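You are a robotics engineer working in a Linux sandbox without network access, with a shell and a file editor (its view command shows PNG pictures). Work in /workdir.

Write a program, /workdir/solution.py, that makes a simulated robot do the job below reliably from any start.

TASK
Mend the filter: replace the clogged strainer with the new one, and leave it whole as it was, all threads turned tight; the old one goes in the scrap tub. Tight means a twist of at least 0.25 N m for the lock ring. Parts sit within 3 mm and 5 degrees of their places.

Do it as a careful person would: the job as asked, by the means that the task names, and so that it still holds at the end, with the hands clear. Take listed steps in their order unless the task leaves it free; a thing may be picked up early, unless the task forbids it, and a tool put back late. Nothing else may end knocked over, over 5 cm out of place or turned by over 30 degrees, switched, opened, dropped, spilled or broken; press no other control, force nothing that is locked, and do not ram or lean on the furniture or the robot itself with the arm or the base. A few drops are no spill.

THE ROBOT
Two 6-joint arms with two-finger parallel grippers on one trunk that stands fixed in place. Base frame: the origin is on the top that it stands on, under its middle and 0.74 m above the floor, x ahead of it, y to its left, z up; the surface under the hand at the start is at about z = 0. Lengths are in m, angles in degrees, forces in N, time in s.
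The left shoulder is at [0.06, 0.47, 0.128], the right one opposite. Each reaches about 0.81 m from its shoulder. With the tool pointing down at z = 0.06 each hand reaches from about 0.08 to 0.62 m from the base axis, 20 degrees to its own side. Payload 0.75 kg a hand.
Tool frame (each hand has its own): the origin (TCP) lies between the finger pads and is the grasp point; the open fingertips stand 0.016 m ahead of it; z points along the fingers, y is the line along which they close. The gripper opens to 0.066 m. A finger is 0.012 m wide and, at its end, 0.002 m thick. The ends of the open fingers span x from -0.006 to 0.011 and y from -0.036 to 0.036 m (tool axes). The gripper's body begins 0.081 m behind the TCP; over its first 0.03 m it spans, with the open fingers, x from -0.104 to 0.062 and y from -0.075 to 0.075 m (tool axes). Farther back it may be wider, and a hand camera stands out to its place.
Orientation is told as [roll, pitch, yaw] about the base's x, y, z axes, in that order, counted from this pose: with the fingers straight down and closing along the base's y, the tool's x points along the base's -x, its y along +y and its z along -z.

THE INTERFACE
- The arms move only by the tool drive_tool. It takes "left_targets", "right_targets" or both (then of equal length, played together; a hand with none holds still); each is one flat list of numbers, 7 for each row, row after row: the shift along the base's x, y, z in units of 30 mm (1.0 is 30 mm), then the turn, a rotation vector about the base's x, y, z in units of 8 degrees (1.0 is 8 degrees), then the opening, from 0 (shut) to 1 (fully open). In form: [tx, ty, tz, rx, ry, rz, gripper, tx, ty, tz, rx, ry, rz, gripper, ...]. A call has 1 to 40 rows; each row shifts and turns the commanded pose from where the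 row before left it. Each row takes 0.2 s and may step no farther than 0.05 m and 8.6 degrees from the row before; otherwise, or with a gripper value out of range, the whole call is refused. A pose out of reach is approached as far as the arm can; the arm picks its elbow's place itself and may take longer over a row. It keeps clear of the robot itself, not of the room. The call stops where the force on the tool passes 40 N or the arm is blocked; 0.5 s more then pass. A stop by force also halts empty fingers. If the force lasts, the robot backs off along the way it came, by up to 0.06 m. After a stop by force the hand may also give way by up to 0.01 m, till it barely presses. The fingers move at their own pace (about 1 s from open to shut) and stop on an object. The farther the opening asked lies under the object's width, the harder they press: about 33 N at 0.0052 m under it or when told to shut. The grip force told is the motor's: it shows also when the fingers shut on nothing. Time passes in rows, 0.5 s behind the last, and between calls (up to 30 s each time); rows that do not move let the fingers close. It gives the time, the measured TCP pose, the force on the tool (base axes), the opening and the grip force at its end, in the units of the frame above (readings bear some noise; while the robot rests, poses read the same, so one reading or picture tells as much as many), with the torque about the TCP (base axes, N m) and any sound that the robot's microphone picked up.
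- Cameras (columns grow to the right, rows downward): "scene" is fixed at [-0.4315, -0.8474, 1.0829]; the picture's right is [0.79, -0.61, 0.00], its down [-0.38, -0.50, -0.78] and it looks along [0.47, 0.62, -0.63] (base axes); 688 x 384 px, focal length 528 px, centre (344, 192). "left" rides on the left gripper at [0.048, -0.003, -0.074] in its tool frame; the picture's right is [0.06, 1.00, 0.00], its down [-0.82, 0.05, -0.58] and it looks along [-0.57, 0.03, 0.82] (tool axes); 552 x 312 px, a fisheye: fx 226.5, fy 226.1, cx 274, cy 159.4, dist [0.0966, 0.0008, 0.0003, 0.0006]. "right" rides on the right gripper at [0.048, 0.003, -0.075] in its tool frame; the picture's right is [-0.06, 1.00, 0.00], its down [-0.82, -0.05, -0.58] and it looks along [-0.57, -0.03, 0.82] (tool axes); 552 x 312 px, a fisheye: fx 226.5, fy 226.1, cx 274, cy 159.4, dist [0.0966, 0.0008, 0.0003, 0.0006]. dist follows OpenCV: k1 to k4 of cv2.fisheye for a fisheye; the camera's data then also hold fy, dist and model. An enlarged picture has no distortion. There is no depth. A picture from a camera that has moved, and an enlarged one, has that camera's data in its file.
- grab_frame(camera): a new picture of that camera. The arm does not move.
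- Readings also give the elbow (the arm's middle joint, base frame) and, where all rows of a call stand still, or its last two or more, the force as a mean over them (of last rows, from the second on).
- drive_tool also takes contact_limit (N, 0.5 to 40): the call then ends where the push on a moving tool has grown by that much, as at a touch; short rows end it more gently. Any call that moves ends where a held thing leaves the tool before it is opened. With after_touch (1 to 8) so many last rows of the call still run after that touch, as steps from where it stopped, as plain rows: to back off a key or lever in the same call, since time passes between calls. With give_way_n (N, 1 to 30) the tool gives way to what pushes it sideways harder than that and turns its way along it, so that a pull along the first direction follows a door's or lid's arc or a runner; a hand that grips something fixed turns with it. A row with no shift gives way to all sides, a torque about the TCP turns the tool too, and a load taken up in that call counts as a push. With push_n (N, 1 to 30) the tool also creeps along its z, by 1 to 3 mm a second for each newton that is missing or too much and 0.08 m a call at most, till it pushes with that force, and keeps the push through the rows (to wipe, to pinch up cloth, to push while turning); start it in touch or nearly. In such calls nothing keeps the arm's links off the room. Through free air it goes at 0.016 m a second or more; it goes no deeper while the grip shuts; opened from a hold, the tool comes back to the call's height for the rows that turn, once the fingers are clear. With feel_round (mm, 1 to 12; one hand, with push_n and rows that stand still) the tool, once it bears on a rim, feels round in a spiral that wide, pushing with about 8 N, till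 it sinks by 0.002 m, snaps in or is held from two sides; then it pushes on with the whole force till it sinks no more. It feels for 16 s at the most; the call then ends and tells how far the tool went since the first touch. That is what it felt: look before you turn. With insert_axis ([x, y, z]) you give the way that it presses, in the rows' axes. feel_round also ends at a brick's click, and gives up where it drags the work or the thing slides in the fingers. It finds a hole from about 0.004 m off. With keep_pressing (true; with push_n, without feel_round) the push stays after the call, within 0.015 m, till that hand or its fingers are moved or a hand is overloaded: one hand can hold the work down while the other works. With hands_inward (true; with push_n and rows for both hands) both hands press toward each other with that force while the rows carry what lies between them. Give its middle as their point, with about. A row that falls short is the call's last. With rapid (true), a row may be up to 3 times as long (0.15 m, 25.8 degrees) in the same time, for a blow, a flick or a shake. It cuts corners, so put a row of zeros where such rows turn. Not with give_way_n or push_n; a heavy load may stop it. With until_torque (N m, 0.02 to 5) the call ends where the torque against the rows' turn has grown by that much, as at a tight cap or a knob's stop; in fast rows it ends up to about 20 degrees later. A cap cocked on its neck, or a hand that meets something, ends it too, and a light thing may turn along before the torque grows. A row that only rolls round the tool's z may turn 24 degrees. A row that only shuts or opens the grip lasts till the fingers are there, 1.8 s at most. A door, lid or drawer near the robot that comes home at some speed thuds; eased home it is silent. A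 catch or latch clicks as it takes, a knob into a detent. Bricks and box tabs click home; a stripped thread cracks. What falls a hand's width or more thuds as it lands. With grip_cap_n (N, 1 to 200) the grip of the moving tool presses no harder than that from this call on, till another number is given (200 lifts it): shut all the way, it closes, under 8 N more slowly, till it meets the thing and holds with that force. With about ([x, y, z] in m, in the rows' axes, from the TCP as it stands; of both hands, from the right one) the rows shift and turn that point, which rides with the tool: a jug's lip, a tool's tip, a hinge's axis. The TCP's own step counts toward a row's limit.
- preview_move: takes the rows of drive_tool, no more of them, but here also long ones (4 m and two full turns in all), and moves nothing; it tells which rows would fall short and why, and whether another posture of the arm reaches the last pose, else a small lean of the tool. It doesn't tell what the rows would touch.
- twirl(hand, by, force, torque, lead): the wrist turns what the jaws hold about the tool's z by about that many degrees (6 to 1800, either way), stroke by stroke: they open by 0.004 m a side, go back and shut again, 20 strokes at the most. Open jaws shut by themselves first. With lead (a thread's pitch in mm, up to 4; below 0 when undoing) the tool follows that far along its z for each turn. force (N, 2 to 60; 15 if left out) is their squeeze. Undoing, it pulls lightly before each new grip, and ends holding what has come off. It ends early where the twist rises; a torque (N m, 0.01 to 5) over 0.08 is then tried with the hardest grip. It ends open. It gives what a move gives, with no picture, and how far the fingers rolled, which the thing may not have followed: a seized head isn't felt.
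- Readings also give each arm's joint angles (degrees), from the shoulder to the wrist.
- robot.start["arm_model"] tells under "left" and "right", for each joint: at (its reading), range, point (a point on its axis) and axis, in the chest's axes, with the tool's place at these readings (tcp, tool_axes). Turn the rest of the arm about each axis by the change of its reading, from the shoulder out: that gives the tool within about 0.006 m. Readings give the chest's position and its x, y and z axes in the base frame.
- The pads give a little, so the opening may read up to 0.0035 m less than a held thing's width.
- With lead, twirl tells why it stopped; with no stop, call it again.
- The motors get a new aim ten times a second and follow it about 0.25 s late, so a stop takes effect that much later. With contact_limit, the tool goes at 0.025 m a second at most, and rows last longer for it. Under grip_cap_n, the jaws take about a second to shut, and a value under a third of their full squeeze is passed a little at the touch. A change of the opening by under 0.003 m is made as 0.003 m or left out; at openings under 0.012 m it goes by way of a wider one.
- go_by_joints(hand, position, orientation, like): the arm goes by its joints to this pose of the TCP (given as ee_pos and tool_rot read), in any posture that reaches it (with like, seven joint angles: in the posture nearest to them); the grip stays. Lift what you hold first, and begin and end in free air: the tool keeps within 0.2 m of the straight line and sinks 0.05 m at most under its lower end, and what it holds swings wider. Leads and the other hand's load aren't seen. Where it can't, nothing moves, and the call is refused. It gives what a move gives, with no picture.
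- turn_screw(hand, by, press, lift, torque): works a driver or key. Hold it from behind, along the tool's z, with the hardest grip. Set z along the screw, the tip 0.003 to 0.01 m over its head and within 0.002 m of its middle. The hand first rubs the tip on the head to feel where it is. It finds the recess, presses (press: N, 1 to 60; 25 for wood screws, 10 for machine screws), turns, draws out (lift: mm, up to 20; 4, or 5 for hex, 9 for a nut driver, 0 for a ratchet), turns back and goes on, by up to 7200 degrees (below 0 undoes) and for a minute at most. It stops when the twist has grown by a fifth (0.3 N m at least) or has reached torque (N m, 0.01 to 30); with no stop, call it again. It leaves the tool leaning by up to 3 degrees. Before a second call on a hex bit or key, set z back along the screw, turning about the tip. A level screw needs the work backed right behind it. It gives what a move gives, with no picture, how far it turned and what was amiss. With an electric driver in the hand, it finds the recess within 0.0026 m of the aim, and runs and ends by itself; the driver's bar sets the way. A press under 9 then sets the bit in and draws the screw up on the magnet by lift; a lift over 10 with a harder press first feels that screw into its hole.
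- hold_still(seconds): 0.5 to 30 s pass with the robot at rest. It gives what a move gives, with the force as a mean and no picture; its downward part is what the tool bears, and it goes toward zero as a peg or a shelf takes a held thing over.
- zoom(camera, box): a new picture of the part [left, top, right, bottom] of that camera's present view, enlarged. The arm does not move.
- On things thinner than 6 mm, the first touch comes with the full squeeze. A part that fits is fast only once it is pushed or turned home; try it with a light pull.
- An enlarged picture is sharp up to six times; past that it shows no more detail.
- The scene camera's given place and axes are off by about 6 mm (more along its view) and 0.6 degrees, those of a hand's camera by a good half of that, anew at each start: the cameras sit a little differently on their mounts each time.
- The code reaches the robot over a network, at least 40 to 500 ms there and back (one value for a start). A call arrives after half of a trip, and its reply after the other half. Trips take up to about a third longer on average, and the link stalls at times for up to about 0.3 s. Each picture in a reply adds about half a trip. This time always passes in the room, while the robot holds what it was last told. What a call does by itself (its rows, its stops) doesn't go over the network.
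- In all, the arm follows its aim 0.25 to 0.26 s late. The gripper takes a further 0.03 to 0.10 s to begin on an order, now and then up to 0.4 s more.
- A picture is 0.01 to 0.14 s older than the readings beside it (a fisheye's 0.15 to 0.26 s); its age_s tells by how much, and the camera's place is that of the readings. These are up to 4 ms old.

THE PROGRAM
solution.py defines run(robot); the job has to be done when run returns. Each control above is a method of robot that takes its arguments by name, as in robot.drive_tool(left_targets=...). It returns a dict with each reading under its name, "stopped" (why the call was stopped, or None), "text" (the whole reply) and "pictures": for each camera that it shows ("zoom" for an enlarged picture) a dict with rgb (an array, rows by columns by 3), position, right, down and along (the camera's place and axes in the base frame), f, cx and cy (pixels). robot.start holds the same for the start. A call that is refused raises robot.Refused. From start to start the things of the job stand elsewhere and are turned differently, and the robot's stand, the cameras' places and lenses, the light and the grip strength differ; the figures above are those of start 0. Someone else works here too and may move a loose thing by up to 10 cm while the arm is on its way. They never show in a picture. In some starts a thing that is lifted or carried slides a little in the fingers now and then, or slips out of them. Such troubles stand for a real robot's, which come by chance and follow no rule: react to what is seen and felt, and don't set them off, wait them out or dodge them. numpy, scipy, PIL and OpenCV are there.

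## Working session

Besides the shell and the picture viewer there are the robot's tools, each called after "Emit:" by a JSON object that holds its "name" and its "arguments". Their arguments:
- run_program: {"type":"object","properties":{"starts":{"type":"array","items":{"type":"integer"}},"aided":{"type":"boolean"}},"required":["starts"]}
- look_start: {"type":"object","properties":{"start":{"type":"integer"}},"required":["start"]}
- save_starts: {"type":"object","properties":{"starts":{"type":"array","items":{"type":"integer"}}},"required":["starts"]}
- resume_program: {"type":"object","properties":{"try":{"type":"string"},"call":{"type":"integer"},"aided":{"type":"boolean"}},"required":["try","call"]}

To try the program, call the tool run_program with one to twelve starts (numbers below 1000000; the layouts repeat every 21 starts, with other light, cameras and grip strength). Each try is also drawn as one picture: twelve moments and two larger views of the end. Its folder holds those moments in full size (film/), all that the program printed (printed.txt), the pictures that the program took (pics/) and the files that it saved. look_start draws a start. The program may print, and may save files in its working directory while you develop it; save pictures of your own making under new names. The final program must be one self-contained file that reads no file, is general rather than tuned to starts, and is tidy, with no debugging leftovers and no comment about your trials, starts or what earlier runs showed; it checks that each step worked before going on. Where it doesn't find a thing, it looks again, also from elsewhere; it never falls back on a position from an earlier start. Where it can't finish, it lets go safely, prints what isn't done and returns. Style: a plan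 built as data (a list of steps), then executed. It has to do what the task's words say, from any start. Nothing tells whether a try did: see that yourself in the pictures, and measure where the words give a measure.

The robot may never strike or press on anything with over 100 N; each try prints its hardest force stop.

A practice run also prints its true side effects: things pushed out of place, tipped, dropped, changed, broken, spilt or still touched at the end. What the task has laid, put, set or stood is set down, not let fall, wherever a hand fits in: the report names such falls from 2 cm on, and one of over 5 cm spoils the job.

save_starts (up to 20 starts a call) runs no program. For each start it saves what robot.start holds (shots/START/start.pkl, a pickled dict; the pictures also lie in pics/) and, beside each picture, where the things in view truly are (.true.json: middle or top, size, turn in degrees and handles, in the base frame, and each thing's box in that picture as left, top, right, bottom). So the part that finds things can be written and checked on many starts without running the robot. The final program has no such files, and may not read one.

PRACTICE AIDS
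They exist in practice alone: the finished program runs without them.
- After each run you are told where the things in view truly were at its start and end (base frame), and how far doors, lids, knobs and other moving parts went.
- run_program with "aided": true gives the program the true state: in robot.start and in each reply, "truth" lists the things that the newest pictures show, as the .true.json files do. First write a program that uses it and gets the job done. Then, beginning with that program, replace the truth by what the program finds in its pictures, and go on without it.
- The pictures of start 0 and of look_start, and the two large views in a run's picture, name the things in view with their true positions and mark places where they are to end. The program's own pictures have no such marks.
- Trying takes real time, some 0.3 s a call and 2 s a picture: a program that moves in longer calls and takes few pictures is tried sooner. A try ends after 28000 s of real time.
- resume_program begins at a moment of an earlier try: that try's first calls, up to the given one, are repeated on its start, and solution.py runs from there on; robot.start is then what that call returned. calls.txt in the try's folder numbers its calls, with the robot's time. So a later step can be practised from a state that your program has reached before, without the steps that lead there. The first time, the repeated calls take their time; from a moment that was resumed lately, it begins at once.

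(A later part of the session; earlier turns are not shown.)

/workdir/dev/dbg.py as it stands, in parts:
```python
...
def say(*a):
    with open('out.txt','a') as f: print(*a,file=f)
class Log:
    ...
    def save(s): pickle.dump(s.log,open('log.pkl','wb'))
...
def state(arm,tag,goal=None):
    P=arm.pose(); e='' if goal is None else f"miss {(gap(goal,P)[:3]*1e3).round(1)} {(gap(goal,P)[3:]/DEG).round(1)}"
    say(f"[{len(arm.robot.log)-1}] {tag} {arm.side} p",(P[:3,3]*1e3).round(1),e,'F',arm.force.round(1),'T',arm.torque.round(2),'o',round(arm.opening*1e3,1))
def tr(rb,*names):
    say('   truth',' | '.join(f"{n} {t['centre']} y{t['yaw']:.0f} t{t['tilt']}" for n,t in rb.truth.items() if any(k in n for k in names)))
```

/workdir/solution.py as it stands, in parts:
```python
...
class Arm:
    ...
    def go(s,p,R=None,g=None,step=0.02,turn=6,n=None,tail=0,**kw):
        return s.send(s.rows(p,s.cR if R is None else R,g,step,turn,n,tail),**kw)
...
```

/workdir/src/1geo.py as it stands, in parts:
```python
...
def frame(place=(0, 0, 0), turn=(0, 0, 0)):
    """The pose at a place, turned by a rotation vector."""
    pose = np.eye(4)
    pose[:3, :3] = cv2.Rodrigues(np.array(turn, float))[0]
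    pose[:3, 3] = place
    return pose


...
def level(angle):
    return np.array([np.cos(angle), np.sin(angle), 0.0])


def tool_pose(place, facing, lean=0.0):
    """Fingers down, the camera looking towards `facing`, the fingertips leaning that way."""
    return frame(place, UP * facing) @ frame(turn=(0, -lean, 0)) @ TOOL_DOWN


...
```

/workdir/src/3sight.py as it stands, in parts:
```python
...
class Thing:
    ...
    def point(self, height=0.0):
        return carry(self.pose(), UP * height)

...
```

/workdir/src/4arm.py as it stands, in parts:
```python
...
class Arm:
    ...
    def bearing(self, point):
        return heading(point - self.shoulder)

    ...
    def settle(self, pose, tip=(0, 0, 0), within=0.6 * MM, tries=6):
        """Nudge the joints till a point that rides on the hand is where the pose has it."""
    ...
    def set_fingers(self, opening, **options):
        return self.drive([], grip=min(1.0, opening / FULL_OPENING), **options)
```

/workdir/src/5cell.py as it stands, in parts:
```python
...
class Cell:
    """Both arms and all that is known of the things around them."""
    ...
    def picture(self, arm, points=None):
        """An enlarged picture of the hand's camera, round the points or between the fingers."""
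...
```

```bash
cd /workdir; cat src/3sight.py
```

```text
# --------------------------------------------------------------------------------------- sight

class Thing:
    """Solids with an uncertain pose, on the table or riding on another thing or a hand."""

    def __init__(self, belief, name, *solids):
        self.belief, self.name, self.solids = belief, name, solids
        self.parent, self.base = None, None

    def put(self, pose, spread, parent=None):
        """Expect it at this pose of the parent's frame; spread is sideways, upward and tilt."""
        sideways, upward, tilt, *spin = spread
        self.parent, self.base = parent, pose
        self.belief.reset(self.name, [sideways, sideways, upward, tilt, tilt, sum(spin)])

    def hand_over(self, parent, spread):
        """Leave it where it is, but let it ride on another parent."""
        self.put(inverse(parent.pose()) @ self.pose() if parent else self.pose(), spread, parent)

    def pose(self, mean=None):
        own = self.base @ self.belief.offset(self.name, mean)
        return self.parent.pose(mean) @ own if self.parent else own

    def point(self, height=0.0):
        return carry(self.pose(), UP * height)

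    def unknowns(self):
        return [self.name] + (self.parent.unknowns() if self.parent else [])

    def corners(self):
        return carry(self.pose(), np.vstack([solid.box for solid in self.solids]))


class View:
    """A picture with its lens; points and rays are in the camera's frame."""

    def __init__(self, picture):
        self.rgb = picture["rgb"]
        self.image = cv2.GaussianBlur(self.rgb.astype(np.float32), (0, 0), 1.0)
        self.size = np.array(self.rgb.shape[1::-1])
        self.focal = np.array([picture["f"], picture.get("fy", picture["f"])])
        self.centre = np.array([picture["cx"], picture["cy"]])
        self.bend = picture["dist"] if picture.get("model") == "fisheye" else None
        axes = np.array([picture["right"], picture["down"], picture["along"]]).T
        self.told = frame(picture["position"], Rotation.from_matrix(axes).as_rotvec())

    def stretch(self, angle):
        return 1 + sum(k * angle ** (2 * i + 2) for i, k in enumerate(self.bend))

    def pixels(self, points):
        if self.bend is None:
            return points[:, :2] / np.maximum(points[:, 2:], 1e-3) * self.focal + self.centre
        angle = np.arctan2(np.linalg.norm(points[:, :2], axis=1, keepdims=True), points[:, 2:])
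        return unit(points[:, :2]) * angle * self.stretch(angle) * self.focal + self.centre

    def rays(self, pixels):
        plane = (np.asarray(pixels, float) - self.centre) / self.focal
        if self.bend is None:
            return unit(np.c_[plane, np.ones(len(plane))])
        angle = radius = np.linalg.norm(plane, axis=1, keepdims=True)
        for _ in range(10):
            angle = radius / self.stretch(angle)
        return np.c_[unit(plane) * np.sin(angle), np.cos(angle)]


def first_hits(solids, rays):
    """For each ray: the distance to the nearest solid, which solid, which face, which paint."""
    far = np.full(len(rays), np.inf)
    solid, face, paint = np.full(len(rays), -1), np.zeros(len(rays), int), np.zeros(len(rays), int)
    for index, (shape, pose) in enumerate(solids):
        middle = carry(pose, shape.box.mean(0))
        radius = np.linalg.norm(shape.box - shape.box.mean(0), axis=1).max()
        near = np.flatnonzero(middle @ middle - (rays @ middle) ** 2 < radius ** 2)
        if len(near):
            distance, which = shape.hit(inverse(pose)[:3, 3], rays[near] @ pose[:3, :3])
            nearer = distance < far[near]
            near, which = near[nearer], which[nearer]
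            far[near], solid[near] = distance[nearer], index
            face[near], paint[near] = which, shape.paints[which]
    return far, solid, face, paint


class Outline:
    """The edges that some things should show in a view, and how the picture bears them out."""

    def __init__(self, view, camera, things, others, mean):
        self.view = view
        solids, found = [], []
        for owner, thing in enumerate(things + others):
            pose = inverse(camera) @ thing.pose(mean)
            for shape in thing.solids:
                if owner < len(things):
                    far = np.linalg.norm(carry(pose, shape.box.mean(0)))
                    points, tangents = shape.edges(inverse(pose)[:3, 3], 7 * far / view.focal[0])
                    seen = carry(pose, points)
                    pixels = view.pixels(seen)
                    along = view.pixels(carry(pose, points + 1e-4 * tangents)) - pixels
                    shown = (seen[:, 2] > 0.02) & ((pixels > 4) & (pixels < view.size - 5)).all(1)
                    found.append([column[shown] for column in (
                        points, pixels, unit(along[:, ::-1] * [1, -1]), np.linalg.norm(seen, axis=1),
                        np.full(len(points), owner), np.full(len(points), len(solids)))])
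                solids.append((shape, pose))
        points, pixels, normals, distance, owners, own = map(np.concatenate, zip(*found))
        rays = view.rays(np.vstack([pixels - 1.2 * normals, pixels + 1.2 * normals, pixels]))
        far, solid, face, paint = (column.reshape(3, -1) for column in first_hits(solids, rays))
        shown = ((far[2] > distance - 1.2 * MM) & (solid[:2] == own).any(0)
                 & ((solid[0] != solid[1]) | (face[0] != face[1])))
        self.points, self.pixels, self.normals = points[shown], pixels[shown], normals[shown]
        self.owners = owners[shown]
        contrast = PAINT_COLOURS[paint[1][shown]] - PAINT_COLOURS[paint[0][shown]]
        self.strong = np.linalg.norm(contrast, axis=1) > 60
        self.contrast = unit(contrast)

    def across(self, camera, things, mean):
        """Where the edge points fall along their normals under another estimate."""
        poses = np.array([inverse(camera) @ thing.pose(mean) for thing in things])[self.owners]
        seen = np.einsum("nij,nj->ni", poses[:, :3, :3], self.points) + poses[:, :3, 3]
        return (self.view.pixels(seen) * self.normals).sum(1)

    def matches(self, reach):
        """How far off each edge is found along its normal, and how clear it is (0 to 1)."""
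        steps = np.arange(-reach - 1, reach + 1.01, 0.5)
        grid = (self.pixels[:, None] + steps[:, None] * self.normals[:, None]).astype(np.float32)
        strip = cv2.remap(self.view.image, grid[..., 0], grid[..., 1], cv2.INTER_LINEAR,
                          borderMode=cv2.BORDER_REPLICATE)
        slope, steps = (strip[:, 4:] - strip[:, :-4]) / 2, steps[2:-2]
        size, signed = np.linalg.norm(slope, axis=2), (slope * self.contrast[:, None]).sum(2)
        edge = np.where(self.strong[:, None], 0.7 * signed + 0.3 * size, 0.7 * size)
        left, middle, right = edge[:, :-2], edge[:, 1:-1], edge[:, 2:]
        peak, steps = (middle >= left) & (middle > right), steps[1:-1]
        merit = peak * np.sqrt(np.clip(middle, 0, 40)) / (1 + (steps / (0.7 * reach)) ** 2)
        best = np.arange(len(merit)), merit.argmax(1)
        bend = np.minimum(left[best] - 2 * middle[best] + right[best], -1e-6)
        fine = 0.25 * np.clip((left[best] - right[best]) / bend, -1, 1)
        return steps[best[1]] + fine, peak[best] * np.clip((middle[best] - 2) / 8, 0, 1)

    def best_shift(self, reach):
        """The shift of the whole outline that lays it on the most edges."""
        image = cv2.GaussianBlur(self.view.image, (0, 0), 1.5)
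        slopes = [np.pad(cv2.Sobel(image, -1, *order, scale=1 / 8), ((reach,), (reach,), (0,)))
                  for order in ((1, 0), (0, 1))]
        votes = np.zeros((reach + 1, reach + 1), np.float32)
        for i in range(0, len(self.pixels), max(1, len(self.pixels) // 250)):
            u, v = np.round(self.pixels[i]).astype(int)
            window = np.s_[v:v + 2 * reach + 1:2, u:u + 2 * reach + 1:2]
            slope = slopes[0][window] * self.normals[i, 0] + slopes[1][window] * self.normals[i, 1]
            edge = slope @ self.contrast[i] if self.strong[i] else np.linalg.norm(slope, axis=2) / 2
            votes += np.clip(edge, 0, 10)
        row, column = np.unravel_index(cv2.GaussianBlur(votes, (0, 0), 1).argmax(), votes.shape)
        return 2.0 * np.array([column, row]) - reach

    def support(self):
        """The share of the outline that the picture shows where it is expected."""
        if len(self.pixels) < 15:
            return 0.0
        off, clear = self.matches(3)
        return np.average((np.abs(off) < 1.5) & (clear > 0.2), weights=0.25 + self.strong)


def fit(belief, view, arm, things, others, good, tries):
    """Lay the things' outlines on the picture; the belief takes the result if it is good."""
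    slots = belief.free(arm.camera_unknowns() + [n for thing in things for n in thing.unknowns()])
    prior, spread = belief.mean[slots], belief.cov[np.ix_(slots, slots)]
    firmness = np.linalg.inv(spread)

    def with_values(values):
        mean = belief.mean.copy()
        mean[slots] = values
        return mean

    def outline_at(values):
        mean = with_values(values)
        return Outline(view, arm.camera(mean), things, others, mean)

    def across(outline, values):
        mean = with_values(values)
        return outline.across(arm.camera(mean), things, mean)

    def refine(values, search):
        for reach in ((0, 14, 10) if search else ()) + (7, 5, 3, 3, 2):
            outline = outline_at(values)
            if len(outline.pixels) < 15:
                return 0.0, 0.0, values, spread
            here = across(outline, values)
            slope = np.array([across(outline, values + 1e-3 * step) - here
                              for step in np.eye(len(slots))]).T / 1e-3
            if reach:
                off, clear = outline.matches(reach)
            else:
                doubt = np.sqrt(((slope @ spread) * slope).sum(1).mean())
                off = outline.normals @ outline.best_shift(int(np.clip(3.5 * doubt, 12, 160)))
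            change = np.zeros(len(slots))
            for _ in range(5):
                weight = (clear / (1 + ((off - slope @ change) / (0.35 * reach)) ** 2) ** 2 / reach ** 2
                          if reach else np.full(len(off), 1e-2))
                normal = (slope.T * weight) @ slope + firmness
                change = np.linalg.solve(normal, slope.T @ (weight * off) + firmness @ (prior - values))
            values = values + change
        support = outline_at(values).support()
        surprise = (values - prior) @ firmness @ (values - prior)
        return support - 0.002 * surprise, support, values, np.linalg.inv(normal)

    draws = np.random.default_rng(0).multivariate_normal(prior, spread, tries)
    results = []
    for values, search in [(prior, False), (prior, True)] + [(draw, True) for draw in draws]:
        results.append(refine(values, search))
        merit, support, values, cov = max(results, key=lambda result: result[0])
        if merit > good + 0.15 and len(results) > 1:
            break
    if merit > good:
        belief.condition(slots, values, cov)
    return merit
```

```bash
cd /workdir; cat src/4arm.py src/5cell.py dev/dbg.py dev/build.sh dev/off.py
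```

```text
# ---------------------------------------------------------------------------------------- arms

JOINTS = [0, 1, 3, 4, 5, 6]
FULL_OPENING = 0.066
SERVO_SAG = np.array([0, 0.15, 0.11, 0.1, 0.15, 0]) * DEG
SERVO_PLAY = np.array([0.25, 0.45, 0.42, 0.08, 0.08, 0.25]) * DEG
SLACK = [0.5 * MM] * 3 + [0.3 * DEG] * 3


class Finger:
    """A finger as the hand's camera sees it."""

    def __init__(self, arm, side):
        self.arm, self.side, self.solids = arm, side, FINGERS[side]

    def pose(self, mean=None):
        return self.arm.pose(mean) @ frame((0, self.side * self.arm.opening / 2, 0))

    def unknowns(self):
        return []


class Arm:
    """An arm's kinematics, the errors of its readings, and moves that allow for soft joints."""

    def __init__(self, robot, belief, side):
        self.robot, self.belief, self.side = robot, belief, side
        model, chest = robot.start["arm_model"][side], np.array(robot.start["chest position"])
        self.home = np.array(model["at"])[JOINTS] * DEG
        self.limits = np.array(model["range"])[JOINTS] * DEG
        self.pivots = np.array(model["point"])[JOINTS] + chest
        self.axes = unit(np.array(model["axis"])[JOINTS])
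        self.rest = frame(model["tcp"] + chest,
                          Rotation.from_matrix(np.array(model["tool_axes"]).T).as_rotvec())
        self.shoulder = self.pivots[1]
        belief.reset(side + " joints", np.array([1.2, 1.2, 1.5, 2.5, 2.5, 2.5]) * DEG)
        belief.reset(side + " give", np.array([0, 0.1, 0.15, 0, 0.5, 0]) * DEG)
        belief.reset(side + " slack", SLACK)
        belief.reset(side + " mount", [2.3 * MM, 2.3 * MM, 4.2 * MM] + [0.3 * DEG] * 3)
        self.fingers = [Finger(self, 1), Finger(self, -1)]
        self.told, self.known = None, {}
        self.read(robot.start)
        self.lens = View(robot.start["pictures"][side])
        self.mount = inverse(self.told) @ self.lens.told
        self.grip, self.play = 1.0, SERVO_PLAY.copy()
        self.resync()

    # Kinematics

    def chain(self, angles):
        """The tool's pose and the joints' axes and pivots at these angles."""
        link, axes, pivots = np.eye(4), np.zeros((6, 3)), np.zeros((6, 3))
        for i, angle in enumerate(angles - self.home):
            axes[i], pivots[i] = link[:3, :3] @ self.axes[i], carry(link, self.pivots[i])
            joint = frame(turn=self.axes[i] * angle)
            joint[:3, 3] = self.pivots[i] - joint[:3, :3] @ self.pivots[i]
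            link = link @ joint
        return link @ self.rest, axes, pivots

    def solve(self, pose, angles):
        """The joint angles for a pose, nearest to the given ones, and whether they reach it."""
        for _ in range(30):
            tool, axes, pivots = self.chain(angles)
            error = gap(tool, pose)
            if np.abs(error).max() < 2e-5:
                break
            jacobian = np.vstack([np.cross(axes, tool[:3, 3] - pivots).T, axes.T])
            step = np.linalg.solve(jacobian.T @ jacobian + 1e-5 * np.eye(6), jacobian.T @ error)
            angles = np.clip(angles + step * min(1, 0.4 / np.abs(step).max()), *self.limits.T)
        return angles, np.abs(error).max() < 5e-4

    def load(self, angles):
        """The torque of the arm's own weight on each joint."""
        tool, axes, pivots = self.chain(angles)
        masses = [(2, 0.8, pivots[1] + pivots[2]), (3, 0.8, pivots[2] + pivots[4]),
                  (6, 1.1, pivots[4] + tool[:3, 3])]
        return sum((np.arange(6) < joints) * (np.cross(ends / 2 - pivots, -9.81 * mass * UP) * axes).sum(1)
                   for joints, mass, ends in masses)

    def bearing(self, point):
        return heading(point - self.shoulder)

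    # Where the hand truly is

    def read(self, reply):
        before = self.told
        turn = Rotation.from_euler("xyz", reply[self.side + "_tool_rot"], degrees=True)
        self.told = frame(reply[self.side + "_ee_pos"], turn.as_rotvec()) @ TOOL_DOWN
        self.angles = self.solve(self.told, np.array(reply[self.side + "_joint angles"])[JOINTS] * DEG)[0]
        self.weight, self.known = self.load(self.angles), {}
        self.opening = reply[self.side + "_opening"]
        self.force = np.array(reply.get(self.side + "_mean force", reply[self.side + "_force"]))
        self.torque = np.array(reply[self.side + "_ft_torque"])
        if before is not None:
            way = np.linalg.norm(gap(before, self.told) * [1, 1, 1, 0.15, 0.15, 0.15])
            self.belief.fade(self.side + " slack", np.exp(-way / 0.1))

    def misreading(self, weight, mean=None):
        value = self.belief.value
        return value(self.side + " joints", mean) + value(self.side + " give", mean) * weight

    def pose(self, mean=None):
        error = self.misreading(self.weight, mean)
        key = error.tobytes()
            self.known[key] = self.chain(self.angles + error)[0]
        return self.known[key] @ self.belief.offset(self.side + " slack", mean)

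    def unknowns(self):
        return [self.side + name for name in (" joints", " give", " slack")]

    def camera(self, mean=None):
        return self.pose(mean) @ self.mount @ self.belief.offset(self.side + " mount", mean)

    def camera_unknowns(self):
        return self.unknowns() + [self.side + " mount"]

    def readings_for(self, pose, angles):
        """The joint readings at which the hand truly has this pose, and whether it can."""
        error = self.misreading(self.load(angles))
        true, reached = self.solve(pose @ inverse(self.belief.offset(self.side + " slack")), angles + error)
        return true - self.misreading(self.load(true - error)), reached

    # Moves

    def resync(self):
        """Take the motors' aim to be where it just holds the arm."""
        self.strain, self.drift = np.zeros(6), np.zeros(6)
        self.aim = self.chain(self.angles - SERVO_SAG * self.weight)[0]

    def call(self, control, **arguments):
        reply = getattr(self.robot, control)(**arguments)
        self.read(reply)
        return reply

    def drive(self, waypoints, free=True, grip=None, rest=1, **options):
        """Lead the joints through readings, each pulled through its friction; returns the stop."""
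        self.grip = self.grip if grip is None else grip
        rows, before = [], self.angles
        for angles in waypoints:
            self.strain = np.clip(self.strain + 12 * (angles - before), -self.play, self.play)
            centre, before = angles + self.strain, angles
            aim = self.chain(centre - SERVO_SAG * self.load(angles) - self.drift)[0]
            step = gap(self.aim, aim)
            parts = int(max(np.linalg.norm(step[:3]) / 0.048, np.linalg.norm(step[3:]) / (8.4 * DEG))) + 1
            rows += [[*step[:3] / 0.03 / parts, *step[3:] / (8 * DEG) / parts, self.grip]] * parts
            self.aim = aim
        rows += [[0] * 6 + [self.grip]] * rest
        for first in range(0, len(rows), 40):
            targets = [float(value) for row in rows[first:first + 40] for value in row]
            reply = self.call("drive_tool", **{self.side + "_targets": targets}, **options)
            if reply["stopped"]:
                self.resync()
                return reply["stopped"]
        if waypoints:
            strain = centre - self.angles
            self.strain = np.clip(strain, -self.play, self.play)
            if free:
                self.drift = self.drift + self.strain - strain
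        return None

    def route(self, poses, speed=0.03):
        """Joint readings along straight lines through the poses, eased at both ends."""
        start, angles, waypoints = self.pose(), self.angles, []
        for pose in poses:
            step = gap(start, pose)
            length = max(np.linalg.norm(step[:3]) / speed, np.linalg.norm(step[3:]) / (speed * 220 * DEG))
            shares = np.linspace(0, 1, int(1.25 * length) + 2)[1:]
            for share in shares - 0.4 * np.sin(2 * np.pi * shares) / (2 * np.pi):
                angles, reached = self.readings_for(moved(start, share * step[:3], share * step[3:]), angles)
                if not reached:
                    raise Trouble(f"the {self.side} arm cannot reach there")
                waypoints.append(angles)
            start = pose
        return waypoints

    def go(self, *poses, speed=0.03, **options):
        return self.drive(self.route(poses, speed), **options)

    def settle(self, pose, tip=(0, 0, 0), within=0.6 * MM, tries=6):
        """Nudge the joints till a point that rides on the hand is where the pose has it."""
        for _ in range(tries):
            miss = np.linalg.norm(carry(pose, tip) - carry(self.pose(), tip))
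            if miss < within and np.linalg.norm(gap(self.pose(), pose)[3:]) < 0.6 * DEG:
                return
            before = self.angles
            wanted = self.readings_for(pose, before)[0] - before
            wanted[np.abs(wanted) < np.array([0.04, 0.04, 0.05, 0.08, 0.08, 0.3]) * DEG] = 0
            turning = (wanted != 0) & (np.sign(wanted) * self.strain < 0.5 * self.play)
            self.strain = np.where(wanted != 0, np.sign(wanted) * self.play, self.strain)
            self.drive([before + wanted * 0.5, before + wanted])
            short = (wanted - (self.angles - before)) * np.sign(wanted)
            stuck = (wanted != 0) & (np.abs(self.angles - before) < 0.25 * np.abs(wanted))
            more = np.clip(0.35 * short * turning + 0.15 * SERVO_PLAY * stuck, -0.3 * self.play, 0.4 * self.play)
            more = np.clip(self.play + more, 0.3 * SERVO_PLAY, 4 * SERVO_PLAY) - self.play
            self.play = self.play + more
            self.strain, self.drift = (x + more * np.sign(wanted) for x in (self.strain, self.drift))

    def set_fingers(self, opening, **options):
        return self.drive([], grip=min(1.0, opening / FULL_OPENING), **options)


# ------------------------------------------------------------------------------- the workplace

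USUAL_BOX = [150, 20, 400, 160]


class Cell:
    """Both arms and all that is known of the things around them."""

    def __init__(self, robot):
        self.robot, self.belief = robot, Belief()
        self.left, self.right = (Arm(robot, self.belief, side) for side in ("left", "right"))
        self.things = []

    def add(self, name, *solids):
        self.things.append(Thing(self.belief, name, *solids))
        return self.things[-1]

    def picture(self, arm, points=None):
        """An enlarged picture of the hand's camera, round the points or between the fingers."""
        box = USUAL_BOX
        if points is not None:
            pixels = arm.lens.pixels(carry(inverse(arm.camera()), points))
            low = np.clip(pixels.min(0) - 6, 0, arm.lens.size - 40)
            box = [int(x) for x in (*low, *np.clip(pixels.max(0) + 6, low + 40, arm.lens.size))]
        return View(self.robot.zoom(camera=arm.side, box=box)["pictures"]["zoom"])

    def see(self, arm, view, things, good=0.5, tries=3):
        """Whether the view shows the things; if it does, what is known of them is updated."""
        others = [t for t in self.things if t.base is not None] + arm.fingers
        others = [t for t in others if t not in things]
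        return fit(self.belief, view, arm, things, others, good, tries) > good


# ---- development aids
import pickle, time, json
np.set_printoptions(precision=4, suppress=True, linewidth=170)
def say(*a):
    with open('out.txt','a') as f: print(*a,file=f)
class Log:
    def __init__(s,robot):
        s.r=robot; s.start=robot.start; s.Refused=robot.Refused; s.log=[('start',{},s.strip(robot.start))]; s.truth={}; s.npic=0; s.take(robot.start)
    def take(s,r):
        for t in r.get('truth') or []:
            if 'centre' in t: s.truth[t['name']]=t
    def strip(s,r):
        d={k:v for k,v in r.items() if k!='pictures'}
        d['pictures']={c:{k:v for k,v in p.items() if k!='rgb'} for c,p in r.get('pictures',{}).items()}
        return d
    def __getattr__(s,n):
        f=getattr(s.r,n)
        def g(**kw):
            r=f(**kw); s.log.append((n,kw,s.strip(r))); s.take(r); s.last=r
            extra=[l for l in r['text'].split('\n') if not l.startswith(('left_','right_','time_s','chest','head','left joints','right joints'))]
            if n not in('zoom','grab_frame') and (r.get('stopped') or extra): say('   #',len(s.log)-1,n,r.get('stopped'),extra)
            return r
        return g
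    def save(s): pickle.dump(s.log,open('log.pkl','wb'))
def draw(view,o):
    im=view.rgb[:,:,::-1].copy()
    if len(o.pixels):
        off,cl=o.matches(3)
        for p,a,b in zip(o.pixels,off,cl): cv2.circle(im,tuple(np.round(p*16).astype(int)),16,(0,255,0) if abs(a)<1.5 and b>.2 else (255,0,255),-1,cv2.LINE_AA,4)
    return im
_fit=fit; DBG={'n':0,'save':True,'rb':None}
def fit(belief,view,arm,things,others,good,tries):
    t=time.time(); rel=lambda: inverse(arm.pose())@things[0].pose(); a=rel()
    m=_fit(belief,view,arm,things,others,good,tries); d=gap(a,rel()); DBG['n']+=1
    call=len(DBG['rb'].log)-1 if DBG['rb'] else 0
    say(f"  fit{DBG['n']} call{call}",arm.side,[getattr(t,'name','finger') for t in things],f'{m:.2f}','OK' if m>good else 'FAIL','moved',(d[:3]*1e3).round(1),(d[3:5]/DEG).round(1),f'{time.time()-t:.1f}s')
    if DBG['save']:
        im=draw(view,Outline(view,arm.camera(),things,others,belief.mean)); cv2.putText(im,f"{DBG['n']} {m:.2f}",(5,540),0,0.8,(255,255,255),2); cv2.imwrite(f"fit{DBG['n']:03d}.jpg",im,[1,88])
    return m
def state(arm,tag,goal=None):
    P=arm.pose(); e='' if goal is None else f"miss {(gap(goal,P)[:3]*1e3).round(1)} {(gap(goal,P)[3:]/DEG).round(1)}"
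    say(f"[{len(arm.robot.log)-1}] {tag} {arm.side} p",(P[:3,3]*1e3).round(1),e,'F',arm.force.round(1),'T',arm.torque.round(2),'o',round(arm.opening*1e3,1))
def tr(rb,*names):
    say('   truth',' | '.join(f"{n} {t['centre']} y{t['yaw']:.0f} t{t['tilt']}" for n,t in rb.truth.items() if any(k in n for k in names)))
#!/bin/bash
cd /workdir; if [ -z "$1" ]; then cat src/*.py > solution.py; else cat src/*.py dev/dbg.py "$@" > solution.py; fi; python3 -m py_compile solution.py
import sys,glob,os; sys.path.insert(0,'/workdir/dev')
from mont import mont
exec(''.join(open(f).read() for f in sorted(glob.glob('/workdir/src/*.py'))+['/workdir/dev/dbg.py']))
def say(*a): print(*a)
DBG['save']=False
def loadpic(f):
    p=json.load(open(f[:-4]+'.json')); p['rgb']=cv2.imread(f)[:,:,::-1].copy(); return p
class Fake:
    def __init__(s,run):
        s.log=pickle.load(open(run+'/log.pkl','rb')); s.start=dict(s.log[0][2]); s.start['pictures']={c:loadpic(f'{run}/pics/000_{c}.png') for c in ('left','right','scene')}
        files=sorted(glob.glob(run+'/pics/*.png'))[3:]; s.shots=[]; last=dict(s.log[0][2]); k=0
        for i,(n,kw,d) in enumerate(s.log[1:],1):
            last={**last,**d}
            if n in('zoom','grab_frame'): s.shots.append(dict(file=files[k],h=kw['camera'],r=last,call=i)); k+=1
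        s.truth={t['name']:t for t in s.log[0][2].get('truth',[]) if 'centre' in t}
```

```bash
cd /workdir; cat w/t.py; cat dev/m.py dev/mont.py; cat dev/e3.py; cat shots/0/pics/*scene.true.json | head -c 3000
```

```text
exec(open('dev/off.py').read())
rb=Fake('runs/005_start'+sys.argv[1]); C=Cell(rb); T=rb.truth; c=T['filter canister']; b=T['service board']
can=C.add('can',CANISTER); can.put(frame([*c['centre'][:2],0]),[.002,0,0])
P=[can]
for n,s,z in (('ring',RING,101.8),('lid',LID,116.2),('mag',MAGNET,50)):
    t=C.add(n,s); t.put(frame([0,0,z*MM]),[0,0,0],can); P.append(t)
bd=C.add('board',PLATE); bd.put(frame([*b['centre'][:2],0],UP*(b['yaw']+90)*DEG),[.002,0,0,1*DEG]); B=[bd]
for n,s,xy in (('wide',WIDE_SOCKET,(58,58)),('narrow',NARROW_SOCKET,(58,-60)),('stub',STUB,(-56,53))):
    t=C.add(n,s); t.put(frame([xy[0]*MM,xy[1]*MM,0]),[.003,0,0],bd); B.append(t)
if sys.argv[1]!='15': t=C.add('str',STRAINER); t.put(frame([*T['strainer']['centre'][:2],.009]),[.002,0,0])
first={}
for s in rb.shots[:15]+rb.shots[21:36]:
    arm=getattr(C,s['h']); arm.read(s['r']); v=View(loadpic(s['file']))
    if arm.side not in first: first[arm.side]=C.see(arm,v,arm.fingers,0.7,6)
    C.see(arm,v,P if arm is C.left else B)
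for h in('left','right'): print([(C.belief.value(h+k)/DEG).round(2) for k in (' joints',' give')])
for t in [can]+B: print(t.name,C.belief.value(t.name)[:2]*1e3)
import sys,glob; sys.path.insert(0,'/workdir/dev')
from mont import mont
run=sorted(glob.glob(f'/workdir/runs/{int(sys.argv[1]):03d}_*'))[0]; cols=int(sys.argv[2])
fs=[f for i in sys.argv[3:] for f in sorted(glob.glob(f'{run}/pics/{int(i):03d}_*.png'))]
w=min(552,1380//cols); mont(fs,'/workdir/w/a.png',cols,w,w)
import sys,glob,cv2,numpy as np,os
def mont(files,out,cols=2,w=688,h=384):
    g=[]
    for f in files:
        im=cv2.imread(f) if isinstance(f,str) else f
        s=min(w/im.shape[1],h/im.shape[0]); im=cv2.resize(im,None,fx=s,fy=s,interpolation=cv2.INTER_AREA if s<1 else cv2.INTER_CUBIC)
        c=np.zeros((h,w,3),np.uint8); c[:im.shape[0],:im.shape[1]]=im[:h,:w]
        if isinstance(f,str): cv2.putText(c,os.path.basename(f)[:-4],(3,14),0,0.5,(0,255,0),1)
        g.append(c)
    while len(g)%cols: g.append(g[0]*0)
    cv2.imwrite(out,np.vstack([np.hstack(g[i:i+cols]) for i in range(0,len(g),cols)]))
if __name__=='__main__':
    cols=int(sys.argv[1]); fs=sys.argv[2:]
    w=min(688,1380//cols); mont(fs,'/workdir/w/a.png',cols,w,int(w*384/688))
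BOX=[150,20,400,160]
def run(robot):
    rb=Log(robot); rng=np.random.default_rng(1)
    try:
        T=truth(rb.start); c=np.array(T['filter canister']['centre']); b=np.array(T['service board']['centre'])
        L=Arm(rb,'left'); R=Arm(rb,'right')
        def shot(A,tag):
            rb.zoom(camera=A.h,box=BOX); A.show(tag)
        R.go([0.25,-0.3,0.28],rot_of([0,0,45]),tail=2)
        az=np.degrees(np.arctan2(c[1]-0.47,c[0]-0.06)); u=RZ(az)[:,0]
        L.go(np.r_[c[:2]-u[:2]*0.06,0.27],lean(az,0),tail=2); shot(L,'L')
        for back,z,th,ro,g in [(0.03,0.22,0,0,1),(0,0.21,0,0,.6),(0,0.21,0,40,.3),(0,0.21,0,90,1),(0,0.21,0,0,1),(0,0.21,0,-40,1),(0,0.21,0,-90,1),(0,0.21,0,0,1),
                               (0.04,0.28,10,0,1),(0.08,0.25,20,0,1),(0.1,0.2,30,0,1),(0.1,0.16,45,0,1),(0.08,0.25,20,0,1),(0,0.21,0,0,1)]:
            L.go(np.r_[c[:2]-u[:2]*back,z],lean(az,th,ro),g=g,tail=5); shot(L,'L')
        for d in ([0.02,0,0],[-0.02,0,0],[0,0.02,0],[0,-0.02,0],[0,0,0.02],[0,0,-0.015]):
            p=L.cp.copy(); L.send(L.rows(p+d,L.cR,tail=1)+L.rows(p,L.cR,tail=2)); shot(L,'Lrep')
        L.go([0.25,0.3,0.28],lean(-40,0),tail=1)
        az=np.degrees(np.arctan2(b[1]+0.47,b[0]-0.06)); u=RZ(az)[:,0]; v=RZ(az)[:,1]
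        for back,side,z,th,ro,g in [(0.03,0,0.28,0,0,1),(0.03,0,0.2,0,0,.6),(0.03,0.05,0.18,0,0,.3),(0.03,-0.05,0.18,0,0,1),(-0.03,0,0.18,0,0,1),(0,0,0.2,0,45,1),(0,0,0.2,0,90,1),(0,0,0.2,0,0,1),(0,0,0.2,0,-45,1),(0,0,0.2,0,-90,1),(0,0,0.2,0,0,1),
                               (0.06,0,0.22,15,0,1),(0.1,0,0.2,25,0,1),(0,0,0.33,0,0,1),(0,0,0.2,0,0,1)]:
            R.go(np.r_[b[:2]-u[:2]*back+v[:2]*side,z],lean(az,th,ro),g=g,tail=5); shot(R,'R')
        for d in ([0.02,0,0],[-0.02,0,0],[0,0.02,0],[0,-0.02,0],[0,0,0.02],[0,0,-0.015]):
            p=R.cp.copy(); R.send(R.rows(p+d,R.cR,tail=1)+R.rows(p,R.cR,tail=2)); shot(R,'Rrep')
    finally: rb.save()
{"time_s": 0.0, "things": [{"name": "filter canister", "centre": [0.129, 0.023, 0.058], "size": [0.144, 0.072, 0.116], "yaw": -78.0, "tilt": 0, "foot_top_z": [0.0, 0.116], "box": [292, 239, 337, 274]}, {"name": "strainer", "centre": [0.145, -0.233, 0.069], "size": [0.037, 0.037, 0.12], "yaw": -163.0, "tilt": 0, "foot_top_z": [0.009, 0.129], "box": [369, 281, 383, 324]}, {"name": "filter lid", "centre": [0.129, 0.023, 0.136], "size": [0.05, 0.05, 0.039], "yaw": -78.0, "tilt": 0, "foot_top_z": [0.116, 0.155], "box": [304, 223, 321, 237]}, {"name": "lock ring", "centre": [0.129, 0.023, 0.112], "size": [0.06, 0.06, 0.021], "yaw": -78.0, "tilt": 0, "foot_top_z": [0.102, 0.123], "box": [302, 227, 324, 245]}, {"name": "red magnet", "centre": [0.129, 0.023, 0.111], "size": [0.043, 0.043, 0.122], "yaw": -78.0, "tilt": 0, "foot_top_z": [0.05, 0.172], "box": [304, 213, 321, 228]}, {"name": "scrap tub", "top": [0.116, 0.257, 0.004], "size": [0.164, 0.104], "yaw": -95.0}, {"name": "leaflet", "centre": [0.365, 0.337, 0.133], "size": [0.42, 0.193, 0.265], "yaw": -90.0, "tilt": 0, "foot_top_z": [0.0, 0.265], "box": [264, 82, 382, 223]}, {"name":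 "plug", "centre": [0.542, -0.71, 0.134], "size": [0.068, 0.068, 0.027], "yaw": -90.0, "tilt": 0, "foot_top_z": [0.12, 0.147], "handles": [[0.542, -0.71, 0.143]], "box": [643, 327, 678, 354]}, {"name": "scrap tub", "centre": [0.116, 0.257, 0.025], "size": [0.18, 0.12, 0.05], "yaw": -95.0, "tilt": 0, "foot_top_z": [0.0, 0.05], "box": [241, 188, 296, 241]}, {"name": "service board", "centre": [0.165, -0.25, 0.027], "size": [0.2, 0.2, 0.054], "yaw": -98.0, "tilt": 0, "foot_top_z": [0.0, 0.054], "box": [334, 290, 443, 367]}]}
```

View /workdir/start0/pics/000_scene.png

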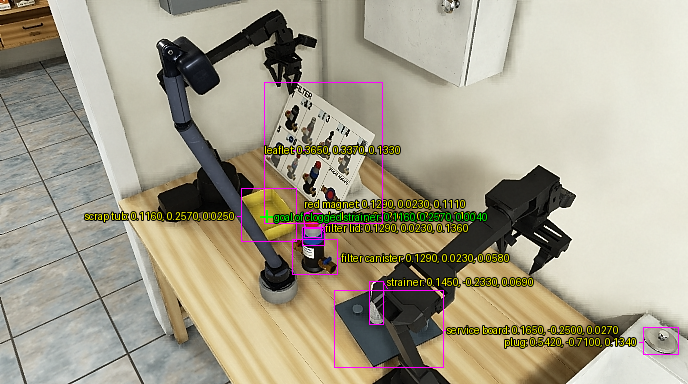

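```bash
cd /workdir; ls runs; ls runs/001*/pics runs/002*/pics | head -80; cat dev/e1.py | head -30
```

```text
002_start5
003_start5
004_start16
005_start11
005_start15
005_start4
runs/002_start5/pics:
000_left.json
000_left.png
000_right.json
000_right.png
000_scene.json
000_scene.png
001_zoom.json
001_zoom.png
002_zoom.json
002_zoom.png
003_zoom.json
003_zoom.png
004_zoom.json
004_zoom.png
005_zoom.json
005_zoom.png
006_zoom.json
006_zoom.png
def run(robot):
    rb=Log(robot)
    try:
        T=truth(rb.start); c=np.array(T['filter canister']['centre'])
        L=Arm(rb,'left'); R=Arm(rb,'right')
        L.show('start'); R.show('start')
        r=L.go(L.cp,tail=2); print(r['text']); print(r.keys(), r['pictures'].keys()); L.show('zero')
        r=L.go(L.cp,tail=2); L.show('zero')
        R.go([0.25,-0.3,0.28],rot_of([0,0,60]),tail=2); R.show('R')
        az=np.degrees(np.arctan2(c[1]-0.47,c[0]-0.06))
        L.go([c[0]-0.05,c[1]+0.1,0.27],rot_of([0,0,az]),tail=2); L.show('L')
        L.go([c[0],c[1],0.22],tail=2); L.show('over')
        rb.grab_frame(camera='left'); rb.grab_frame(camera='right'); rb.grab_frame(camera='scene')
        for ax in range(3):
            for sg in (1,-1,-1,1):
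                for k in range(4):
                    d=np.zeros(3); d[ax]=sg*0.002
                    L.go(L.cp+d,tail=1); L.show(f'ax{ax} {sg}')
        print(rb.preview_move(left_targets=[0,0,5,0,0,0,1])['text'])
        print([ (n,round(d.get('real',0),2)) for n,k,d in rb.log])
    finally: rb.save()ls: cannot access 'runs/001*/pics': No such file or directory
```

```bash
cd /workdir; ls runs/003_start5/pics runs/004_start16/pics | grep png | tr '\n' ' '; cat dev/e2.py | head -30; ls pics
```

```text
000_left.png 000_right.png 000_scene.png 008_left.png 009_right.png 010_scene.png 000_left.png 000_right.png 000_scene.png 001_scene.png 002_zoom.png 003_zoom.png 004_zoom.png 005_zoom.png 006_zoom.png 008_right.png 009_zoom.png 014_left.png 015_zoom.png 016_zoom.png 020_left.png 021_zoom.png 022_zoom.png 023_zoom.png 024_zoom.png 025_zoom.png def run(robot):
    rb=Log(robot)
    try:
        T=truth(rb.start); c=np.array(T['filter canister']['centre']); st=np.array(T['strainer']['centre']); b=np.array(T['service board']['centre'])
        L=Arm(rb,'left'); R=Arm(rb,'right')
        sc=grab(rb,'scene')
        zoom_at(rb,'scene',sc,cube(c,0.02,0.1,0.175),0)
        zoom_at(rb,'scene',sc,cube(c,0.05,0.0,0.09),0)
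        zoom_at(rb,'scene',sc,cube(st,0.02,0.07,0.13),0)
        zoom_at(rb,'scene',sc,cube(st,0.02,0.0,0.06),0)
        zoom_at(rb,'scene',sc,cube(b,0.1,0.0,0.05),0)
        R.go([0.25,-0.3,0.28],rot_of([0,0,45]),tail=2); R.show('R')
        p=grab(rb,'right'); zoom_at(rb,'right',p,cube(b,0.11,0,0.05))
        az=np.degrees(np.arctan2(c[1]-0.47,c[0]-0.06)); u=RZ(az)[:,0]
        L.go(np.r_[c[:2]-u[:2]*0.1,0.25],lean(az,30),tail=2)
        L.go(np.r_[c[:2]-u[:2]*0.09,0.15],lean(az,50),tail=2); L.show('side')
        p=grab(rb,'left'); zoom_at(rb,'left',p,cube(c,0.03,0.09,0.18)); zoom_at(rb,'left',p,cube(c,0.04,0.0,0.1))
        L.go(np.r_[c[:2]-u[:2]*0.1,0.25],lean(az,30),tail=2)
        L.go([c[0],c[1],0.22],lean(az,0),tail=2); L.show('over')
        p=grab(rb,'left'); zoom_at(rb,'left',p,cube(c,0.03,0.09,0.18))
        for box in ([150,20,400,160],[150,80,260,150],[300,80,410,150],[0,0,552,312]):
            r=rb.zoom(camera='left',box=box); print(r['text'])
    finally: rb.save()
```

```bash
cd /workdir; python3 dev/m.py 2 3 1 2 3 4 5 6
```

```text
(no output)
```

View /workdir/w/a.png

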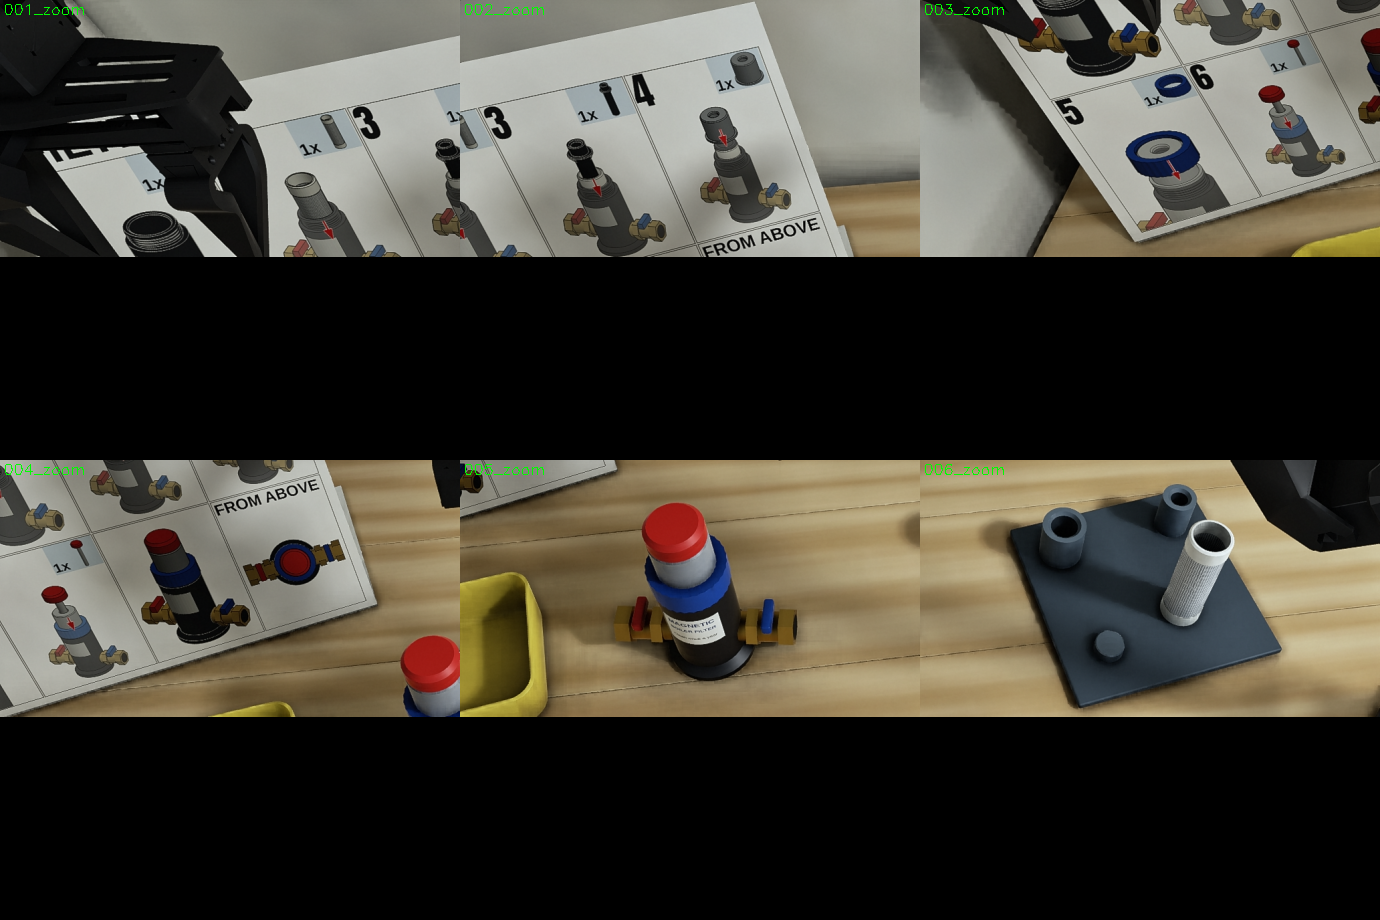

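```bash
cd /workdir; cat >> dev/dbg.py <<'EOF'
import copy
def ckpt(C,name):
    rb=C.robot
    objs=[C,C.left,C.right]
    for o in objs: o.robot=None
    import marshal
    def enc(o): return o
    try:
        pickle.dump(flat(C),open(f'ck_{name}.pkl','wb'))
    finally:
        for o in objs: o.robot=rb
    say('CKPT',name,'call',len(rb.log)-1+DBG.get('base',0))
def flat(C):
    A={a.side:{k:v for k,v in a.__dict__.items() if isinstance(v,(np.ndarray,float,int,str,type(None)))} for a in (C.left,C.right)}
    T={t.name:(t.base,getattr(t.parent,'name',None) or getattr(t.parent,'side',None)) for t in C.things}
    return dict(B=C.belief.__dict__,A=A,T=T)
def setup(rb):
    C=Cell(rb); T=rb.truth; c=T['filter canister']
    can=C.add('can',CANISTER); can.put(frame([*c['centre'][:2],0]),[.002,0,0])
    P=[can]
    for n,s,z in (('ring',RING,101.8),('lid',LID,116.2),('mag',MAGNET,50)):
        t=C.add(n,s); t.put(frame([0,0,z*MM]),[0,0,0],can); P.append(t)
    return C,P
def cube(c,r,z0,z1): return np.array([[c[0]+x,c[1]+y,z] for x in(-r,r) for y in(-r,r) for z in(z0,z1)])
EOF
cat > dev/e4.py <<'EOF'
def run(robot):
    rb=Log(robot); DBG['rb']=rb
    try:
        C,P=setup(rb); L,R=C.left,C.right; can,ring,lid,mag=P
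        c=can.point(); a=L.bearing(c); b=R.bearing(c)
        g=tool_pose(c-0.17*level(b)+UP*0.2,b,40*DEG); R.go(g); state(R,'obs',g)
        v=C.picture(R); C.see(R,v,R.fingers,0.7,6); C.see(R,v,P)
        g=tool_pose(c-0.04*level(a)+UP*0.25,a); L.go(g); state(L,'look',g)
        v=C.picture(L); C.see(L,v,L.fingers,0.7,6); C.see(L,v,P)
        def over(z,roll=0,lean=0): return tool_pose(can.point(z),a+roll,lean)@frame((-0.0025,0,0))
        g=over(0.205); L.go(g); state(L,'over',g); C.see(L,C.picture(L),P)
        g=over(0.195); L.go(g); state(L,'over',g); L.settle(g); state(L,'settled',g); C.see(L,C.picture(L),P)
        g=over(0.174); L.go(g,speed=0.01); state(L,'down',g); L.settle(g); state(L,'settled',g);  C.see(L,C.picture(L),P)
        C.see(R,C.picture(R,cube(c,0.03,0.09,0.22)),P)
        L.set_fingers(0.0,rest=1,grip_cap_n=20); state(L,'grip',g); say(rb.last['text']); tr(rb,'magnet','canister')
        C.picture(L); C.picture(R,cube(c,0.03,0.09,0.22))
        for z in (0.178,0.182,0.186,0.195,0.21,0.24,0.27,0.30):
            g=over(z); L.go(g,speed=0.01,free=False,rest=3); state(L,'lift',g); C.picture(R,cube(c,0.03,0.09,z+0.02)); tr(rb,'magnet','canister','sleeve','lid')
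        C.picture(L); C.picture(R,cube(c,0.025,0.14,0.19)); C.picture(R,cube(c,0.025,0.17,0.31))
    finally: rb.save()
EOF
dev/build.sh dev/e4.py
```

```text
(no output)
```

Emit:
{"name": "run_program", "arguments": {"starts": [0], "aided": true}}

```text
start 0: the program ran to its end; ended at 49 s after 42 calls; force stops 0; side effects: mf magnet is still touched; picture: runs/006_start0/film.png
truly, at the start (base frame, m): filter canister middle [0.129, 0.023, 0.058], turned -78.0 degrees; strainer middle [0.145, -0.233, 0.069], turned -163.0 degrees; filter lid middle [0.129, 0.023, 0.136], turned -78.0 degrees; lock ring middle [0.129, 0.023, 0.112], turned -78.0 degrees; red magnet middle [0.129, 0.023, 0.111], turned -78.0 degrees; scrap tub top [0.116, 0.257, 0.004], turned -95.0 degrees; leaflet middle [0.365, 0.337, 0.133], turned -90.0 degrees; plug middle [0.542, -0.71, 0.134], turned -90.0 degrees; scrap tub middle [0.116, 0.257, 0.025], turned -95.0 degrees; service board middle [0.165, -0.25, 0.027], turned -98.0 degrees
truly, at the end (base frame, m): filter canister middle [0.129, 0.025, 0.17], turned -78.0 degrees; strainer middle [0.145, -0.233, 0.069], turned -163.0 degrees; filter lid middle [0.129, 0.024, 0.247], turned -78.0 degrees; lock ring middle [0.129, 0.024, 0.224], turned -78.0 degrees; red magnet middle [0.129, 0.024, 0.223], turned -78.0 degrees; scrap tub top [0.116, 0.257, 0.004], turned -95.0 degrees; service board middle [0.165, -0.25, 0.027], turned -98.0 degrees; scrap tub middle [0.116, 0.257, 0.025], turned -95.0 degrees; leaflet middle [0.365, 0.337, 0.133], turned -90.0 degrees
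```

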